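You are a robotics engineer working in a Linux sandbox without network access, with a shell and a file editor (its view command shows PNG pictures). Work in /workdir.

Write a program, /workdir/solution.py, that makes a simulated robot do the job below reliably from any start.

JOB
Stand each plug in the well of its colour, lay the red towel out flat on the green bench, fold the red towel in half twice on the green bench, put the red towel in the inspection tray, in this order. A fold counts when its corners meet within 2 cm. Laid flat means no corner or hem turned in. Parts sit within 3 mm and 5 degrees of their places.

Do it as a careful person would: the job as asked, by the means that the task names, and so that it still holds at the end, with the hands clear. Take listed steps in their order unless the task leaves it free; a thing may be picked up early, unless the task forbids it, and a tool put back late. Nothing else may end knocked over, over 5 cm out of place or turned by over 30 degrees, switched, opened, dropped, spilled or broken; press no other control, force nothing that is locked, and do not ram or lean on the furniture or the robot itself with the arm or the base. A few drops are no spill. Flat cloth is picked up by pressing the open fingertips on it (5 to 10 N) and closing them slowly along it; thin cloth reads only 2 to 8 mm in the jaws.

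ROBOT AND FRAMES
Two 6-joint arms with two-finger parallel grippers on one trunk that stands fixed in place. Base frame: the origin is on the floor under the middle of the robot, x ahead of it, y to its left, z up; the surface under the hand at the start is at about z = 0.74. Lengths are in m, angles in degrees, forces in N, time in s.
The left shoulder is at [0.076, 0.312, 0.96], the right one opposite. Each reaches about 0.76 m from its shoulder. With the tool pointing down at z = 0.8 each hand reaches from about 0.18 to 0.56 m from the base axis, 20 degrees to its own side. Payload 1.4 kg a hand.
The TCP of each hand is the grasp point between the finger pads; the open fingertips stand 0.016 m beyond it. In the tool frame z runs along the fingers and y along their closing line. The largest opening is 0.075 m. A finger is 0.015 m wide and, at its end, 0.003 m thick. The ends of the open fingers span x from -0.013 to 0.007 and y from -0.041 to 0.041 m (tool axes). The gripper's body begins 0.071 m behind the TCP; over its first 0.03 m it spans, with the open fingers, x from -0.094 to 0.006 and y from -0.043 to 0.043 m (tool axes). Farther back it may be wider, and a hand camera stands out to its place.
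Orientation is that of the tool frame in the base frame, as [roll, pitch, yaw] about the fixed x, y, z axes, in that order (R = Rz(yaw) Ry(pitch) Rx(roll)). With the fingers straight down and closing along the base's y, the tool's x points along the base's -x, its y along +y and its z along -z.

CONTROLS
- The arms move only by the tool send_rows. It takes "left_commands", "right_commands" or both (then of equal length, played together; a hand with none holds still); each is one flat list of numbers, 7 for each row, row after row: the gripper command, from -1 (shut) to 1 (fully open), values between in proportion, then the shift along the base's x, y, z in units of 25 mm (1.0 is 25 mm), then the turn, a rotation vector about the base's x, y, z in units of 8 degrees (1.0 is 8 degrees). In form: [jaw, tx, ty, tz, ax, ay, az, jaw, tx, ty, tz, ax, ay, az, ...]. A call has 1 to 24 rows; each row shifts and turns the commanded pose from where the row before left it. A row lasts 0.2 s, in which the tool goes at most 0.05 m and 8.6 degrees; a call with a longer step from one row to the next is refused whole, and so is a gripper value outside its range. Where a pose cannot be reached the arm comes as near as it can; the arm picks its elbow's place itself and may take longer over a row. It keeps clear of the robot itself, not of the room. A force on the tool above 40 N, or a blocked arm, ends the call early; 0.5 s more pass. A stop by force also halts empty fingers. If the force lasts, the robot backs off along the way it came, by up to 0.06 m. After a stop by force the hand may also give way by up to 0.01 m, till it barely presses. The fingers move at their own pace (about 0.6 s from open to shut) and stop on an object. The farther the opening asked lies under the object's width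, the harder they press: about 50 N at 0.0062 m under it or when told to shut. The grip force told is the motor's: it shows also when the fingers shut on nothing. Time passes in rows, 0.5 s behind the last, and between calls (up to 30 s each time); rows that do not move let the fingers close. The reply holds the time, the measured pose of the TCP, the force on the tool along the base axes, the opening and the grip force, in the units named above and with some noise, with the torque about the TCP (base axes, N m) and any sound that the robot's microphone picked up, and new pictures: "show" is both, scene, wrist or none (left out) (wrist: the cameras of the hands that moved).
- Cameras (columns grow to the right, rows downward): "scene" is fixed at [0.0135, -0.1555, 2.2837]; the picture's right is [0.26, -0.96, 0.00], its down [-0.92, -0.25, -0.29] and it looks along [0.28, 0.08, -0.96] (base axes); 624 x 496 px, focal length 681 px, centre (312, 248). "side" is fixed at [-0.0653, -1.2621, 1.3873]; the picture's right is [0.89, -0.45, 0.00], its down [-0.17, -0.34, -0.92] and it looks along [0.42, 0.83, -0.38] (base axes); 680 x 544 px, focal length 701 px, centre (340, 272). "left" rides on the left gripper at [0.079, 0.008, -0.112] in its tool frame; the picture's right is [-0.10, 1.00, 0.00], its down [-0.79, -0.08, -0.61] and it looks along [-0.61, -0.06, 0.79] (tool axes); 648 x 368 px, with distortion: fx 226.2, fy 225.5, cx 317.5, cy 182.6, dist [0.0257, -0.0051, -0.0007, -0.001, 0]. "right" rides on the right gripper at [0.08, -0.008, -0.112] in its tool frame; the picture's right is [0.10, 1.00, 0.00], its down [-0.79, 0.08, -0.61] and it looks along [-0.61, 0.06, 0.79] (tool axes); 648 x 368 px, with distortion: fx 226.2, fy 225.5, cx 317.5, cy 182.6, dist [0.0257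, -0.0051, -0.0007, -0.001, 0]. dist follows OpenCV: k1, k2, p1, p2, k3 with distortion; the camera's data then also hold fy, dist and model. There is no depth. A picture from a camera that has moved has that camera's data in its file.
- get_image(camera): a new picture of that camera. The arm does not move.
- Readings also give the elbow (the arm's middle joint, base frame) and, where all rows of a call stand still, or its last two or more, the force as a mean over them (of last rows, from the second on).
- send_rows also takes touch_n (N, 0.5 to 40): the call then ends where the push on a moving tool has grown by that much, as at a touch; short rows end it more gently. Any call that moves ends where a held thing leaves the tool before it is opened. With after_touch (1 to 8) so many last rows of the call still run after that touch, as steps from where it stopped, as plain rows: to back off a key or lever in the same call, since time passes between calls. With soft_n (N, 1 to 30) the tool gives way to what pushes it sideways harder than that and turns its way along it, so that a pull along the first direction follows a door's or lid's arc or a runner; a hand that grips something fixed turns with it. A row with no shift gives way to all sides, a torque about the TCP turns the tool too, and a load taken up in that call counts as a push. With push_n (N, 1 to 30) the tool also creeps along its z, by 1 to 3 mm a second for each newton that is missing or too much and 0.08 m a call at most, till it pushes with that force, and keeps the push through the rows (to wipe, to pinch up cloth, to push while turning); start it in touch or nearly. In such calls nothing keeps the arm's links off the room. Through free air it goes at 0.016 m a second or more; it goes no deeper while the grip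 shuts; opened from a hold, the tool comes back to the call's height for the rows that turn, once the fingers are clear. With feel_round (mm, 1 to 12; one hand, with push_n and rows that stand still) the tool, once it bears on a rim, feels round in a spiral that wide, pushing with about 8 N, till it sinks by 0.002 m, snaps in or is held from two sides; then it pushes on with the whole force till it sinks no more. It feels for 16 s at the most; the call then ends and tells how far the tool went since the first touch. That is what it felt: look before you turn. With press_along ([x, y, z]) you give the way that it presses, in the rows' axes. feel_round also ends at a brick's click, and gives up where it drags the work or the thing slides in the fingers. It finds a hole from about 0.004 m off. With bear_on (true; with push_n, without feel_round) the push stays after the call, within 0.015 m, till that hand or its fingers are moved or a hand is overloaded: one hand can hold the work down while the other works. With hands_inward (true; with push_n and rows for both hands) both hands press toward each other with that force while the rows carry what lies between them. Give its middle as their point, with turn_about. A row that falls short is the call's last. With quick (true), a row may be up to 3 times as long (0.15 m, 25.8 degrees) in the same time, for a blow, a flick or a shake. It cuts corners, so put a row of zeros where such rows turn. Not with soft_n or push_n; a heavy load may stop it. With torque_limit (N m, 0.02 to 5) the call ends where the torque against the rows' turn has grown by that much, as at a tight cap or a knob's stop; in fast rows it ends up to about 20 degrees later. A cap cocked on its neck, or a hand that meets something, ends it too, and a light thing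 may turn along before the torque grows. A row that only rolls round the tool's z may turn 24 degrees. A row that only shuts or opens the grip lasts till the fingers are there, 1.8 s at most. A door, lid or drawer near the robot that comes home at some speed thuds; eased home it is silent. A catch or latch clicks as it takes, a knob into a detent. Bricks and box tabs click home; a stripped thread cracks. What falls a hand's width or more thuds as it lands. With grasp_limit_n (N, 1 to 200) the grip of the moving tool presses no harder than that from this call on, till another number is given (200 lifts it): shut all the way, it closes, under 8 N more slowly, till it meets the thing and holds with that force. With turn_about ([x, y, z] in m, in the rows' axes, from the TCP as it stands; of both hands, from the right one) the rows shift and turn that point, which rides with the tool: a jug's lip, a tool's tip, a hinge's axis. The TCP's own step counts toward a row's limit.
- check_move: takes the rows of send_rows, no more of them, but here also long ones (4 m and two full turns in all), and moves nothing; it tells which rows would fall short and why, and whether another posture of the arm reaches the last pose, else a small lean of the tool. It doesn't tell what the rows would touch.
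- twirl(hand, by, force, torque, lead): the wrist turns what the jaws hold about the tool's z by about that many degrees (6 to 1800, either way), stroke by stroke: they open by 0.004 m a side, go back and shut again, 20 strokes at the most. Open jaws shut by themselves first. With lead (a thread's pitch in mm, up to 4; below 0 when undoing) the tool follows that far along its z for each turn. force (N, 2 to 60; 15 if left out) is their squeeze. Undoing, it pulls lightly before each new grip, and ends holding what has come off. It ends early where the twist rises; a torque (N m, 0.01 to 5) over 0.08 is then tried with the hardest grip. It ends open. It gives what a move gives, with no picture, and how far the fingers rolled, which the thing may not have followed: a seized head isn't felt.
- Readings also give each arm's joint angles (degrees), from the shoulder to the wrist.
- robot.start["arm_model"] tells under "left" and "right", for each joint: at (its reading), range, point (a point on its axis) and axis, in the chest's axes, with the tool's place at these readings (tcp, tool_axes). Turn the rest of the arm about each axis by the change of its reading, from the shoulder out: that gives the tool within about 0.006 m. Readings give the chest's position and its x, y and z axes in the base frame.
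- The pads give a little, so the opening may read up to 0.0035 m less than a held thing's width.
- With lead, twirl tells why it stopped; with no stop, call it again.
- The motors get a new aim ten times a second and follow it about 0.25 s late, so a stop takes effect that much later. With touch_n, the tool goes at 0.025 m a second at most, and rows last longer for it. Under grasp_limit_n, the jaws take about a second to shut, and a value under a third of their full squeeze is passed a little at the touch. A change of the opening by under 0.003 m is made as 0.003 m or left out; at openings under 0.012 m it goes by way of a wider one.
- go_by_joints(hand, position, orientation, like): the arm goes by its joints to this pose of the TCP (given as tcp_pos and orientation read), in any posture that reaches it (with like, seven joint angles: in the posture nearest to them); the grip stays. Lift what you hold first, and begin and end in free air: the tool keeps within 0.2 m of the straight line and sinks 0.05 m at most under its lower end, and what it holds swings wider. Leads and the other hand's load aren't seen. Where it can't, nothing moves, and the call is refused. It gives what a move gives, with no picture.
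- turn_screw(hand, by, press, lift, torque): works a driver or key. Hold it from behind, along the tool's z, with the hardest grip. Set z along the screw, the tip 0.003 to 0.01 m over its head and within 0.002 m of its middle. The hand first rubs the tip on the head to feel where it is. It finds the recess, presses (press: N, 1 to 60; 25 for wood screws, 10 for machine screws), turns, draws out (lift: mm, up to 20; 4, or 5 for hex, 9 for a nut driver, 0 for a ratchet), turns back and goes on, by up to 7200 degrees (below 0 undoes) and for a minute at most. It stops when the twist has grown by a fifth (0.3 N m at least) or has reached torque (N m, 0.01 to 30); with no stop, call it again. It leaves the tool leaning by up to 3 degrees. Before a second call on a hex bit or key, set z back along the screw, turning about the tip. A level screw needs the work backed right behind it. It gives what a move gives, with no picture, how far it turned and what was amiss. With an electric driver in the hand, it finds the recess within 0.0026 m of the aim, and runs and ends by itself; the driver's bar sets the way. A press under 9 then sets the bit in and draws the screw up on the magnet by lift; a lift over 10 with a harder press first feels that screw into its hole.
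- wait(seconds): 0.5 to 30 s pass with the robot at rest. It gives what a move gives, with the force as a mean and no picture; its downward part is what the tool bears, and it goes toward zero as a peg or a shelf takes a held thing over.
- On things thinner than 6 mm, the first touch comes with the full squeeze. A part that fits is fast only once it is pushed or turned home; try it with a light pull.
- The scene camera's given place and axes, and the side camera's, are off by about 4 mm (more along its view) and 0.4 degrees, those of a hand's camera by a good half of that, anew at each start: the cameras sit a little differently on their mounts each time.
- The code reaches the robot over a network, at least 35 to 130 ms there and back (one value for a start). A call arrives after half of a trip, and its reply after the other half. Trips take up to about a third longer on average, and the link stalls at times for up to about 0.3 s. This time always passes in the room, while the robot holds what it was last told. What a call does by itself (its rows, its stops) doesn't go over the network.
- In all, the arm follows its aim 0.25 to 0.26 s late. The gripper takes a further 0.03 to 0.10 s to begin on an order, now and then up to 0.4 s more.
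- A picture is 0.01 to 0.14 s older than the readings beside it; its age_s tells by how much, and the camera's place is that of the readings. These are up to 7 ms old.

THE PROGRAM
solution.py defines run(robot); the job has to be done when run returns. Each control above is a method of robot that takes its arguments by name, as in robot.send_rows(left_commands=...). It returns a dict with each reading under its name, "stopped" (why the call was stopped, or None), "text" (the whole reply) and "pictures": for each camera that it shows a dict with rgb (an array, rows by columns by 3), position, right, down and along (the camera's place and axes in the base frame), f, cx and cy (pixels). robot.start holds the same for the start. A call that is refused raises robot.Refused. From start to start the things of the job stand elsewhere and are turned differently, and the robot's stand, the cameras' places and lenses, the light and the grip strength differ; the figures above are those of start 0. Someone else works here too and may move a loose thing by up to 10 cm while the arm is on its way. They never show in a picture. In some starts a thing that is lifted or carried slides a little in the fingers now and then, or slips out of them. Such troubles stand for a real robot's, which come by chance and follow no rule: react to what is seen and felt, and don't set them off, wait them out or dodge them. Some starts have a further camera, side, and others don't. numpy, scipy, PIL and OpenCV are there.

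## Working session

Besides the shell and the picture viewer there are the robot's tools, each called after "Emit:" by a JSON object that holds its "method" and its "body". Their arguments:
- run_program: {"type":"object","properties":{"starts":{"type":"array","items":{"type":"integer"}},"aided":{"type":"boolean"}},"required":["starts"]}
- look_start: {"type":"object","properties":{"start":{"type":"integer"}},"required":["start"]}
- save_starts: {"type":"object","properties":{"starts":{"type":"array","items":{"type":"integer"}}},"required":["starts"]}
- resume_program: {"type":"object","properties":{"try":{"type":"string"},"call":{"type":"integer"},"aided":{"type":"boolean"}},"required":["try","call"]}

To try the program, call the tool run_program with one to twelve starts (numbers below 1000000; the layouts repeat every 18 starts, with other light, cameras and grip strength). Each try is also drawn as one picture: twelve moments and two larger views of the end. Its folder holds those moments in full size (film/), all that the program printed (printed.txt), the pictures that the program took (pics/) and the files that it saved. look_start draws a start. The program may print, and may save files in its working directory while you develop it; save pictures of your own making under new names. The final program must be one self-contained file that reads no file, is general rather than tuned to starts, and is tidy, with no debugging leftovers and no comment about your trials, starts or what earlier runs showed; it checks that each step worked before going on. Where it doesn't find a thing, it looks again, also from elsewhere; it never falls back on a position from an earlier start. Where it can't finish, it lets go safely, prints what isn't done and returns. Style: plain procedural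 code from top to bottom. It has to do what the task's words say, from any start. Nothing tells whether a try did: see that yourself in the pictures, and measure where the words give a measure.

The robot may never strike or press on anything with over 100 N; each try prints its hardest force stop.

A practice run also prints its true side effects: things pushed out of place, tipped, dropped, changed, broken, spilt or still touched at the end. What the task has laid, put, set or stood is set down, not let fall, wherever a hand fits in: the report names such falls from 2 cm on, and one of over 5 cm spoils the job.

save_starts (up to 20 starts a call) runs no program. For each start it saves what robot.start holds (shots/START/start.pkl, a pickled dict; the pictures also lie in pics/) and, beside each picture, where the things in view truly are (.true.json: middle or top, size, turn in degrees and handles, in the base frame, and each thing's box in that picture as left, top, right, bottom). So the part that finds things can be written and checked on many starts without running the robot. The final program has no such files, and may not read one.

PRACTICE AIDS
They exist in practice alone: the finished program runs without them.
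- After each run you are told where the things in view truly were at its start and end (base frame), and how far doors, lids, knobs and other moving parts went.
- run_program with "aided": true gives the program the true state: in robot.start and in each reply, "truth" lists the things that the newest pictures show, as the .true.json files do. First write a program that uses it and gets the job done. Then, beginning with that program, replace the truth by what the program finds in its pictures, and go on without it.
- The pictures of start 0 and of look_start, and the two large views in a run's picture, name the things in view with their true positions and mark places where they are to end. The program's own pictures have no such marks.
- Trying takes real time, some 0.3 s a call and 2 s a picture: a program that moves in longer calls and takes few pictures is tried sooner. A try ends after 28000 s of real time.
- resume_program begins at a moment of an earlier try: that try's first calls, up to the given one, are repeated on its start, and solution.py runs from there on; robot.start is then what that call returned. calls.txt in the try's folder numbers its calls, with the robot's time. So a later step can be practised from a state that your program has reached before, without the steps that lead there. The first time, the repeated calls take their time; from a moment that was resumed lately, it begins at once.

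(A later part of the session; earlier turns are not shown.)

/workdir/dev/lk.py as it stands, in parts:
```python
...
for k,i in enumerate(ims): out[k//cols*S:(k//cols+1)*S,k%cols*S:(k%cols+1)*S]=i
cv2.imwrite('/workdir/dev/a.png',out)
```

```bash
cd /workdir; for s in 35 27 32; do echo == $s; grep -E "TOWEL (look|laid|hanging)|  tips|taut|pinched|BY HEM|DRAG|COMB" runs/064_start$s/notes.txt | sed 's/gaps.*//; s/  */ /g' | cut -c1-150 | head -42; done
```

```text
== 35
[287] TOWEL look [-0.2 0.087 0.001 -0.137 0.005 0.02 -0.272 0.107 0.001 -0.296 0.191 0.007] open 0.2 top 0.075 
[288] DRAG
[297] pinched left [-0.278 0.173 0.017] F [-0.8, 3.1, 9.5] w 0.0019 28.5 [-0.278 0.172 0.001]
[314] pinched right [-0.168 -0.011 0.016] F [0.5, -1.9, 9.8] w 0.0019 49.9 [-0.169 -0.011 -0. ]
[329] taut 11 0.5234 [4.088 4.106]
[330] TOWEL hanging [ 0.02 0.096 0.124 0.021 -0.139 0.32 0.002 0.138 0.131 0.002 0.38 0.318] open 0.21 top 0.337 
[333] TOWEL laid [-0.117 0.165 0.001 -0.311 -0.113 0.01 -0.188 0.158 0.001 -0.317 0.405 0.023] open 0.46 top 0.031 
[333] tips [-0.312 0.406 0.01 ] [-0.311 -0.114 0.009]
[345] pinched left [-0.157 0.133 0.017] F [2.6, 0.8, 8.9] w 0.0017 44.4 [-0.155 0.126 0.003]
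[351] taut 2 0.3193 [4.392 4.811]
[352] TOWEL hanging [ 0.063 0.289 0.38 0.051 -0.034 0.379 0.076 -0.029 0.051 0.045 0.32 0.061] open 0.08 top 0.39 
[355] TOWEL laid [-0.3 0.293 0.003 -0.309 -0.031 0.012 0.003 -0.026 0.003 -0.019 0.329 0.004] open 0.87 top 0.023 
[355] tips [-0.309 0.278 0.011] [-0.309 -0.036 0.012]
[361] TOWEL look [-0.307 0.304 0.003 -0.305 -0.035 0.012 0.004 -0.025 0.003 -0.024 0.331 0.004] open 0.89 top 0.02 
[362] COMB 0.053 0.0
[385] TOWEL look [-0.34 0.281 0.005 -0.317 -0.058 0.009 0.028 -0.049 0.003 0.003 0.306 0.004] open 0.98 top 0.012 
[386] BY HEM
[396] pinched left [-0.001 0.286 0.015] F [-2.5, 1.2, 7.4] w 0.0015 34.5 [0.007 0.279 0.003]
[407] pinched right [ 0.02 -0.029 0.015] F [-4.2, -2.4, 8.2] w 0.002 18.7 [ 0.029 -0.024 0.003]
[411] taut 0 0.3324 [4.892 4.568]
[412] TOWEL hanging [ 0.028 0.289 0.035 0.037 -0.054 0.044 0.031 -0.045 0.384 0.038 0.284 0.378] open 0.06 top 0.384 
[415] TOWEL laid [ 0. 0.31 0.001 0.013 -0.039 0.001 -0.312 -0.043 0.021 -0.311 0.285 0.014] open 0.92 top 0.021 
[415] tips [-0.309 0.286 0.01 ] [-0.31 -0.045 0.009]
[421] TOWEL look [-0.002 0.31 0.001 0.013 -0.039 0.001 -0.333 -0.058 0.001 -0.353 0.285 0. ] open 0.99 top 0.008 
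[422] COMB 0.05 0.0
[445] TOWEL look [-0.023 0.287 0.001 -0.045 -0.06 0.001 -0.331 -0.05 0.001 -0.328 0.293 0.001] open 0.85 top 0.028 
[446] BY HEM
[456] pinched left [-0.033 0.272 0.016] F [3.0, 1.7, 8.3] w 0.0022 9.5 [-0.027 0.263 0.004]
[467] pinched right [-0.052 -0.036 0.017] F [3.6, -1.0, 9.7] w 0.0019 31.2 [-0.047 -0.031 0.002]
[473] taut 2 0.3304 [5.805 6. ]
[474] TOWEL hanging [ 0.047 0.284 0.376 0.046 -0.046 0.379 0.047 -0.041 0.041 0.038 0.305 0.052] open 0.09 top 0.388 
[477] TOWEL laid [-0.309 0.283 0.003 -0.311 -0.047 0.009 0.003 -0.044 0.002 -0.009 0.305 0.01 ] open 0.9 top 0.02 
[477] tips [-0.309 0.284 0.008] [-0.309 -0.042 0.008]
[483] TOWEL look [-0.292 0.291 0.006 -0.303 -0.048 0.008 0.003 -0.041 0.002 -0.018 0.308 0.009] open 0.9 top 0.017 
[484] COMB 0.0501 0.0
[504] TOWEL look [-0.344 0.281 0.008 -0.322 -0.058 0.009 -0.022 -0.04 0.003 -0.074 0.306 0.01 ] open 0.83 top 0.03 
[505] BY HEM
[515] pinched left [-0.077 0.283 0.018] F [2.3, 2.0, 8.2] w 0.0019 41.8 [-0.072 0.278 0.003]
[526] pinched right [-0.03 -0.014 0.017] F [0.9, -2.2, 9.5] w 0.002 32.4 [-0.023 -0.012 0.002]
[531] taut 1 0.3127 [6.774 5.199]
[532] TOWEL hanging [ 0.039 0.254 0.046 0.029 -0.087 0.085 0.048 -0.029 0.39 0.03 0.28 0.383] open 0.11 top 0.39 
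[535] TOWEL laid [-0.008 0.243 0.001 -0.06 -0.101 0.001 -0.3 -0.027 0.01 -0.31 0.277 0.023] open 0.84 top 0.031 
== 27
[274] TOWEL look [-0.122 0.078 0.001 -0.041 0.004 0.016 -0.195 0.093 0.001 -0.19 0.191 0.001] open 0.27 top 0.066 
[275] DRAG
[285] pinched left [-0.207 0.176 0.017] F [2.6, 0.8, 10.8] w 0.0019 36.8 [-0.207 0.176 0.001]
[303] pinched right [-0.106 -0.022 0.017] F [-3.1, -2.8, 8.7] w 0.0019 40.6 [-0.099 -0.021 0.003]
[315] taut 8 0.5206 [4.515 4.13 ]
[316] TOWEL hanging [ 0.052 0.108 0.136 -0.007 -0.151 0.314 0.004 0.113 0.089 0.014 0.366 0.308] open 0.32 top 0.322 
[319] TOWEL laid [-0.089 0.142 0.003 -0.313 -0.112 0.021 -0.161 0.144 0.001 -0.314 0.398 0.004] open 0.57 top 0.023 
[319] tips [-0.317 0.4 0.005] [-0.31 -0.114 0.008]
[330] pinched left [-0.122 0.117 0.016] F [3.0, -1.9, 9.0] w 0.0011 3.2 [-0.121 0.117 0. ]
[340] pinched left [-0.125 0.117 0.016] F [2.9, -1.6, 8.9] w 0.0008 3.8 [-0.124 0.118 0. ]
[351] pinched left [-0.127 0.117 0.016] F [3.6, 0.0, 9.3] w 0.0005 52.1 [-0.126 0.117 0. ]
[362] pinched left [-0.13 0.114 0.016] F [3.6, 0.2, 9.4] w 0.0008 1.7 [-0.129 0.114 0. ]
[369] TOWEL look [-0.077 0.11 0.004 -0.316 -0.134 0.013 -0.159 0.122 0.001 -0.334 0.337 0.001] open 0.6 top 0.026 
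[370] BY HEM
[380] pinched left [-0.096 0.113 0.016] F [4.1, -1.4, 9.1] w 0.0016 31.5 [-0.096 0.113 -0. ]
[389] pinched right [-0.318 -0.107 0.017] F [2.2, -0.6, 11.1] w 0.0019 39.7 [-0.319 -0.106 0.001]
[396] taut 3 0.3266 [4.578 5.33 ]
[397] TOWEL hanging [ 0.071 0.199 0.381 0.057 -0.144 0.37 0.111 -0.122 0.043 0.077 0.2 0.041] open 0.06 top 0.39 
[400] TOWEL laid [-0.308 0.206 0.013 -0.311 -0.139 0.023 0.022 -0.138 0.006 0.02 0.206 0.009] open 0.94 top 0.025 
[400] tips [-0.308 0.207 0.011] [-0.308 -0.116 0.011]
[406] TOWEL look [-0.326 0.209 0.001 -0.331 -0.14 0.001 0.022 -0.138 0.006 0.02 0.206 0.009] open 0.97 top 0.009 
[407] COMB 0.05 0.2513
[429] TOWEL look [-0.328 0.223 0.001 -0.329 -0.126 0.001 -0.021 -0.137 0.006 -0.021 0.209 0.009] open 0.87 top 0.028 
[430] BY HEM
[440] pinched left [-0.029 0.18 0.016] F [4.7, 2.5, 8.3] w 0.0051 9.3 [-0.028 0.175 0.001]
[451] pinched right [-0.028 -0.114 0.017] F [-0.7, -1.4, 8.3] w 0.0019 51.9 [-0.023 -0.109 0.003]
[457] taut 2 0.3192 [5.399 6.001]
[458] TOWEL hanging [ 0.052 0.243 0.054 0.072 -0.103 0.038 0.056 -0.11 0.388 0.057 0.21 0.389] open 0.06 top 0.389 
[461] TOWEL laid [-0.033 0.255 0.001 0. -0.094 0.006 -0.307 -0.107 0.024 -0.307 0.204 0.026] open 0.88 top 0.028 
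[461] tips [-0.306 0.198 0.011] [-0.307 -0.113 0.009]
[467] TOWEL look [-0.032 0.255 0.001 0. -0.094 0.006 -0.303 -0.115 0.023 -0.303 0.219 0.015] open 0.89 top 0.023 
[468] COMB 0.0564 0.2513
[489] TOWEL look [-0.085 0.236 0.001 -0.057 -0.107 0.006 -0.332 -0.129 0.001 -0.343 0.213 0.001] open 0.76 top 0.033 
[490] BY HEM
[500] pinched left [-0.102 0.223 0.016] F [-2.1, 2.0, 8.1] w 0.0016 51.7 [-0.102 0.223 0. ]
[511] pinched right [-0.062 -0.089 0.017] F [2.7, -2.2, 9.3] w 0.0019 15.3 [-0.058 -0.083 0.003]
[518] taut 3 0.342 [4.199 5.117]
[519] TOWEL hanging [ 0.068 0.218 0.382 0.062 -0.115 0.386 0.082 -0.131 0.039 0.074 0.21 0.041] open 0.05 top 0.391 
[522] TOWEL laid [-0.309 0.222 0.015 -0.307 -0.107 0.016 0.004 -0.144 0.008 0.016 0.197 0.012] open 0.93 top 0.018 
[522] tips [-0.309 0.221 0.009] [-0.308 -0.115 0.008]
[528] TOWEL look [-0.331 0.222 0.001 -0.351 -0.122 0.001 0.004 -0.144 0.008 0.013 0.197 0.012] open 0.99 top 0.012 
[529] COMB 0.05 0.2513
== 32
[222] TOWEL look [-0.206 0.077 0.001 -0.117 0.03 0.021 -0.306 0.095 0.001 -0.283 0.166 0.001] open 0.23 top 0.074 
[223] DRAG
[233] pinched left [-0.137 0.036 0.017] F [3.2, -1.5, 11.0] w 0.0018 24.2 [-0.137 0.036 0.001]
[255] pinched right [-0.021 -0.02 0.013] F [-3.2, -3.9, 6.8] w 0.002 36.1 [-0.01 -0.016 0.003]
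[266] taut 7 0.4914 [4.674 4.373]
[267] TOWEL hanging [ 0.077 0.113 0.139 0.012 0.344 0.315 -0.026 0.08 0.097 0.016 -0.151 0.318] open 0.32 top 0.33 
[270] TOWEL laid [-0.102 0.137 0.002 -0.332 0.378 0.011 -0.16 0.107 0.001 -0.314 -0.111 0.012] open 0.53 top 0.032 
[270] tips [-0.317 0.373 0.008] [-0.311 -0.111 0.008]
[281] pinched left [-0.136 0.126 0.016] F [2.8, -1.2, 9.7] w 0.0 45.0 [-0.135 0.126 0. ]
[292] pinched left [-0.14 0.128 0.016] F [1.8, -0.3, 10.9] w 0.0 45.2 [-0.139 0.128 0. ]
[300] pinched left [-0.144 0.127 0.016] F [3.4, -1.4, 11.4] w 0.0 45.9 [-0.143 0.128 -0. ]
[309] pinched left [-0.153 0.123 0.016] F [3.0, -0.4, 10.8] w 0.002 12.3 [-0.152 0.124 0. ]
[317] taut 3 0.3084 [4.49 6.114]
[318] TOWEL hanging [ 0.1 0.141 0.373 0.078 0.227 0.075 0.058 -0.121 0.052 0.068 -0.127 0.381] open 0.09 top 0.397 
[321] TOWEL laid [-0.282 0.168 0.002 -0.036 0.23 0.002 -0.025 -0.125 0.001 -0.307 -0.11 0.01 ] open 0.82 top 0.036 
[321] tips [-0.316 0.192 0.008] [-0.307 -0.11 0.008]
[327] TOWEL look [-0.263 0.199 0.002 -0.036 0.23 0.002 -0.026 -0.125 0.001 -0.294 -0.117 0.003] open 0.81 top 0.026 
[328] COMB 0.0743 2.1363
[350] TOWEL look [-0.336 0.241 0.001 0.006 0.228 0.001 -0.001 -0.125 0.001 -0.335 -0.103 0.012] open 0.97 top 0.016 
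[351] BY HEM
[359] pinched left [-0.01 0.218 0.015] F [4.5, 0.4, 9.7] w 0.0022 59.2 [-0.01 0.218 -0.001]
[367] pinched right [-0.005 -0.096 0.014] F [-2.9, -3.5, 7.5] w 0.0015 59.1 [ 0.002 -0.089 0.002]
[373] taut 2 0.3395 [4.087 6.082]
[374] TOWEL hanging [ 0.067 0.235 0.056 0.074 0.221 0.383 0.061 -0.122 0.381 0.069 -0.105 0.049] open 0.05 top 0.394 
[377] TOWEL laid [ 0. 0.248 0.002 -0.318 0.228 0.006 -0.309 -0.112 0.015 0.01 -0.098 0.001] open 0.91 top 0.02 
[377] tips [-0.316 0.223 0.007] [-0.309 -0.113 0.011]
[383] TOWEL look [ 0. 0.248 0.002 -0.335 0.229 0.015 -0.334 -0.118 0.011 0.01 -0.098 0.001] open 0.98 top 0.015 
[384] COMB 0.05 2.0944
[407] TOWEL look [-0.04 0.247 0.002 -0.329 0.226 0.015 -0.33 -0.123 0.007 -0.041 -0.099 0.001] open 0.84 top 0.035 
[408] BY HEM
[418] pinched left [-0.058 0.236 0.016] F [2.5, 1.4, 10.1] w 0.0018 26.4 [-0.058 0.236 0. ]
[429] pinched right [-0.041 -0.07 0.015] F [-1.7, -2.8, 7.5] w 0.002 53.5 [-0.034 -0.063 0.002]
[435] taut 2 0.3364 [4.623 6.295]
[436] TOWEL hanging [ 0.073 0.206 0.383 0.062 0.2 0.05 0.049 -0.144 0.046 0.062 -0.123 0.379] open 0.06 top 0.392 
[439] TOWEL laid [-0.317 0.213 0.011 -0.005 0.211 0.001 0. -0.136 0.007 -0.309 -0.112 0.011] open 0.91 top 0.025 
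[439] tips [-0.316 0.22 0.008] [-0.309 -0.111 0.009]
[445] TOWEL look [-0.304 0.212 0.021 -0.006 0.212 0.001 -0.003 -0.134 0.007 -0.311 -0.116 0.017] open 0.91 top 0.023 
[446] COMB 0.05 2.1363
[468] TOWEL look [-0.338 0.239 0.001 -0.038 0.213 0.001 -0.06 -0.133 0.007 -0.328 -0.101 0.012] open 0.83 top 0.033 
[469] BY HEM
[476] pinched left [-0.054 0.206 0.016] F [3.1, 0.6, 11.2] w 0.002 58.6 [-0.054 0.206 -0. ]
[487] pinched right [-0.061 -0.103 0.015] F [-1.4, -3.2, 8.7] w 0.0018 35.0 [-0.056 -0.098 0.001]
```

```bash
cd /workdir; grep -v "\] view\|  tip " runs/064_start23/notes.txt | sed -n '/CHECKPOINT f0/,/^\[505\]/p' | sed 's/  */ /g' | cut -c1-190; grep -v "\] view\|  tip " runs/064_start31/notes.txt | sed 's/  */ /g' | cut -c1-170 | tail -24
```

```text
[412] CHECKPOINT f0 call 412 clock 696.5
[412] SHAPE 0 0.985 [343.188 348.432 353.217 353.222] 7.0982
[412] FOLD 0 (np.float64(0.7523605125083495), [(array([-0.171, 0.325, 0. ]), -85, 0), (array([-0.143, 0.004, 0. ]), 95, 0)])
[415] wrong 0.0
[418] wrong 0.0
[428] pinched left [-0.17 0.328 0.017] F [0.1, -0.9, 8.3] w 0.0017 56.8 [-0.17 0.329 0.001]
[428] pinched right [-0.14 0.002 0.016] F [1.3, 2.0, 9.9] w 0.002 8.3 [-0.14 0.001 -0. ]
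[429] TOWEL pleat [-0.331 0.327 0.005 -0.304 -0.025 0.001 0.023 0.007 0.007 -0.01 0.358 0.001] open 0.92 top 0.014 gaps [353. 477. 323. 329. 483. 353.]
[431] STOP stopped in row 4 (left hand): the held thing left the tool; the commanded pose is now the measured one
[432] carried left [-0.059 0.336 0.212] F [-1.1, 0.2, -1.1] w 0.0017 56.8 [-0.048 0.336 0.201] -45.3819
[432] carried right [-0.059 0.018 0.211] F [0.5, 0.3, -2.1] w 0.002 8.2 [-0.048 0.018 0.2 ] -45.8043
[433] TOWEL carried [-0.04 0.355 0.034 -0.057 0.005 0.042 -0.023 0.002 0.042 -0.038 0.35 0.042] open 0.13 top 0.208 gaps [351. 353. 10. 34. 346. 348.]
[435] carried left [-0.295 0.337 0.027] F [-0.7, 0.3, -0.7] w 0.0017 57.0 [-0.285 0.337 0.014] -38.9514
[435] carried right [-0.294 0.016 0.03 ] F [0.4, 0.2, -2.3] w 0.002 7.7 [-0.285 0.016 0.017] -34.6717
[436] TOWEL carried [-0.125 0.354 0.001 -0.137 0.001 0.003 -0.125 0. 0.008 -0.123 0.353 0.002] open 0.5 top 0.026 gaps [353. 354. 2. 13. 352. 353.]
[444] TOWEL look [-0.124 0.355 0.001 -0.137 0.002 0.003 -0.125 0.001 0.008 -0.122 0.353 0.002] open 0.5 top 0.019 gaps [353. 354. 3. 13. 351. 352.]
[445] CHECKPOINT f1 call 445 clock 745.6
[445] SHAPE 1 0.49 [168.818 178.429 354.438 355.163] 18.6679
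[448] wrong 0.0
[451] wrong 0.0
[460] slide 2.3038 {'left': np.float64(0.0019783363020924455), 'right': np.float64(0.0008622836058003319)}
[462] slid left [-0.053 0.183 0.03 ] F [-2.4, 1.3, 4.6] w 0.07 0.1 
[462] slid right [-0.282 0.177 0.018] F [-1.2, -2.6, 2.9] w 0.0696 0.0 
[471] TOWEL look [ 0.02 0.104 0.001 -0.334 0.092 0.002 -0.334 0.081 0.008 0.018 0.101 0.002] open 0.5 top 0.016 gaps [354. 355. 4. 13. 352. 353.]
[472] CHECKPOINT f2 call 472 clock 787.5
[472] SHAPE 1 0.494 [173.143 174.648 354.744 356.016] 16.2891
[472] FOLD 1 (np.float64(7.197601971142799), [(array([-0.168, 0.251, 0. ]), -86, 30), (array([-0.158, 0.107, 0. ]), 94, 30)])
[475] wrong 0.0
[478] wrong 0.0
[488] STOP stopped in row 8 (left hand): the held thing left the tool; the commanded pose is now the measured one
[489] STOP stopped in row 2 (left hand): the held thing left the tool; the commanded pose is now the measured one
[489] pinched left [-0.163 0.244 0.02 ] F [0.1, 0.6, 1.8] w 0.0043 7.1 stopped in row 2 [-0.162 0.235 0.006]
[489] pinched right [-0.154 0.111 0.019] F [-0.2, -0.4, 1.6] w 0.004 2.0 stopped in row 2 [-0.155 0.12 0.006]
[490] TOWEL pleat [ 0.008 0.108 0.001 -0.31 0.097 0.003 -0.311 0.089 0.008 0.006 0.107 0.002] open 0.43 top 0.029 gaps [318. 320. 2. 9. 316. 318.]
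[492] carried left [-0.059 0.239 0.198] F [-0.4, 0.1, 0.5] w 0.0043 6.7 [-0.049 0.231 0.189] -38.1528
[492] carried right [-0.06 0.112 0.2 ] F [0.2, 1.5, -0.1] w 0.0036 0.6 [-0.05 0.12 0.19] -38.2533
[493] TOWEL carried [-0.073 0.167 0.001 -0.104 0.225 0.002 -0.061 0.108 0.025 -0.045 0.101 0.027] open 0.11 top 0.2 gaps [ 66. 65. 76. 127. 140. 18.]
[495] carried left [-0.289 0.237 0.029] F [1.6, -0.6, -1.3] w 0.0043 6.7 [-0.281 0.229 0.018] -30.031
[495] carried right [-0.291 0.111 0.023] F [1.6, 1.1, -0.4] w 0.0036 0.4 [-0.283 0.119 0.011] -29.3652
[496] TOWEL carried [-0.093 0.18 0.001 -0.172 0.233 0.001 -0.123 0.112 0.001 -0.12 0.095 0.001] open 0.29 top 0.031 gaps [ 95. 74. 89. 131. 147. 17.]
[504] TOWEL look [-0.094 0.18 0.001 -0.172 0.233 0.001 -0.123 0.112 0.001 -0.12 0.095 0.001] open 0.3 top 0.03 gaps [ 94. 74. 89. 131. 147. 17.]
[505] CHECKPOINT f3 call 505 clock 852.9
[703] pinched right [-0.085 -0.117 0.015] F [3.2, -0.1, 10.5] w 0.0012 43.0 [-0.085 -0.117 -0.001]
[710] TOWEL dragged [-0.16 -0.158 0.047 -0.122 0.145 0.004 -0.241 0.305 0.009 -0.098 0.123 0.001] open 0.33 top 0.052 gaps [308. 472. 291. 199. 33. 232.]
[710] end [-0.243 0.302 0. ] 0.469 0.1585
[713] corner moved [0.001 0.003 0. ]
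[720] pinched left [-0.241 0.281 0.015] F [-1.4, 2.0, 10.4] w 0.0017 56.9 [-0.241 0.28 -0.001]
[732] taut 8 0.5249 [4.808 4.116]
[733] TOWEL hanging [ 0.005 -0.144 0.3 0.025 0.11 0.115 0.007 0.374 0.315 -0.001 0.121 0.109] open 0.19 top 0.315 gaps [315. 518. 327. 332. 29. 326.]
[736] TOWEL laid [-0.307 -0.114 0.006 -0.13 0.153 0.001 -0.31 0.404 0.017 -0.16 0.163 0.001] open 0.41 top 0.019 gaps [320. 518. 314. 309. 32. 284.]
[736] tips [-0.317 0.407 0.006] [-0.309 -0.115 0.008]
[743] corner moved [0.006 0.005 0. ]
[750] pinched right [-0.164 0.213 0.016] F [1.0, -1.4, 8.9] w 0.0029 56.1 [-0.161 0.219 0.002]
[759] taut 5 0.2996 [5.595 6.438]
[760] TOWEL hanging [ 0.026 -0.165 0.062 0.064 -0.133 0.373 0.048 0.168 0.391 0.051 -0.124 0.378] open 0.13 top 0.394 gaps [315. 469. 320. 302. 17. 292.]
[763] TOWEL laid [-0.035 -0.161 0.001 -0.294 -0.133 0.004 -0.308 0.166 0.019 -0.307 -0.122 0.005] open 0.42 top 0.021 gaps [261. 426. 275. 300. 17. 288.]
[763] tips [-0.308 0.18 0.006] [-0.307 -0.115 0.007]
[769] TOWEL look [-0.242 -0.164 0.002 -0.381 -0.202 0.228 -0.391 -0.16 -0.061 -0.379 -0.135 0.096] open 0.14 top 0.258 gaps [268. 162. 169. 292. 148. 159.]
[770] CHECKPOINT s770 call 770 clock 1357.3
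[770] DRAG
[774] corner moved None
[778] TOWEL look [-0.286 -0.084 0.001 -0.375 -0.189 0.225 -0.358 -0.137 -0.061 -0.326 -0.176 -0.162] open 0.14 top 0.253 gaps [263. 109. 191. 291. 390. 113.]
[779] CHECKPOINT s779 call 779 clock 1370.0
[779] DRAG
[784] corner moved None
[788] TOWEL look [-0.355 -0.002 -0.681 -0.489 -0.253 -0.729 -0.383 -0.273 -0.739 -0.266 -0.066 -0.73 ] open 0.44 top -0.667 gaps [289. 279. 120. 108. 291. 238.]
```

```bash
cd /workdir; ls runs/064_start31/v | tail -8; ls runs/064_start31/pics | tail -8; python3 - <<'E'
import glob,cv2,numpy as np
fs=sorted(glob.glob('/workdir/runs/064_start31/pics/*.png'),key=lambda f:int(f.split('/')[-1].split('_')[0]))[-8:-2]
ims=[]
for f in fs:
    i=cv2.imread(f); i=cv2.resize(i,(480,int(480*i.shape[0]/i.shape[1]))); o=np.zeros((385,480,3),np.uint8); o[:i.shape[0]]=i[:385]; cv2.putText(o,f.split('/')[-1],(2,14),0,0.5,(255,0,255),1); ims.append(o)
cv2.imwrite('/workdir/dev/a.png',np.vstack([np.hstack(ims[:3]),np.hstack(ims[3:])]))
E
```

```text
108_scene.pkl
109_right.pkl
110_scene.pkl
111_right.pkl
112_scene.pkl
113_left.pkl
114_scene.pkl
115_right.pkl
856_scene.json
856_scene.png
857_left.json
857_left.png
859_scene.json
859_scene.png
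860_right.json
860_right.png
```

View /workdir/dev/a.png

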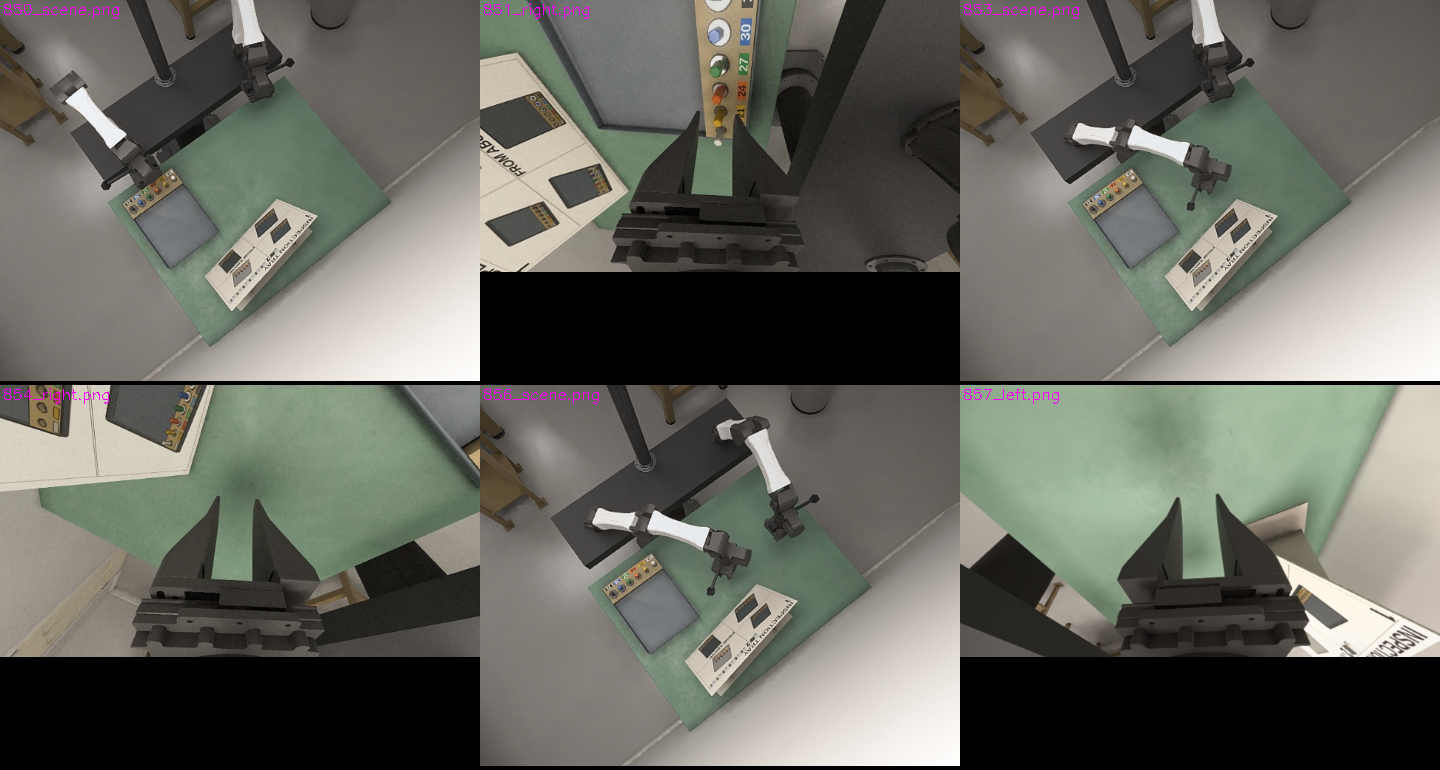

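```bash
cd /workdir; python3 - <<'E'
import glob,cv2,numpy as np,pickle
vs=[pickle.load(open(f,'rb')) for f in sorted(glob.glob('/workdir/runs/064_start31/v/*.pkl'))]
vs=[v for v in vs if 740<=v['calls']<=786][:6]
ims=[]
for v in vs:
    i=cv2.imdecode(v['png'],1); i=cv2.resize(i,(480,int(480*i.shape[0]/i.shape[1]))); o=np.zeros((340,480,3),np.uint8); o[:i.shape[0]]=i[:340]; cv2.putText(o,'%s %d'%(v['name'],v['calls']),(2,14),0,0.5,(255,0,255),1); ims.append(o)
while len(ims)<6: ims.append(0*ims[0])
cv2.imwrite('/workdir/dev/a.png',np.vstack([np.hstack(ims[:3]),np.hstack(ims[3:])]))
E
sed -n 760,772p runs/064_start31/calls.txt | cut -c1-200
```

```text
760 1337.7 s get_image
761 1343.2 s send_rows
762 1346.4 s send_rows
763 1346.5 s get_image
764 1349.5 s send_rows
765 1351.7 s send_rows
766 1353.9 s send_rows
767 1355.5 s send_rows
768 1357.3 s send_rows
769 1357.3 s get_image
770 1357.6 s get_image
771 1362.2 s send_rows
772 1364.4 s send_rows
```

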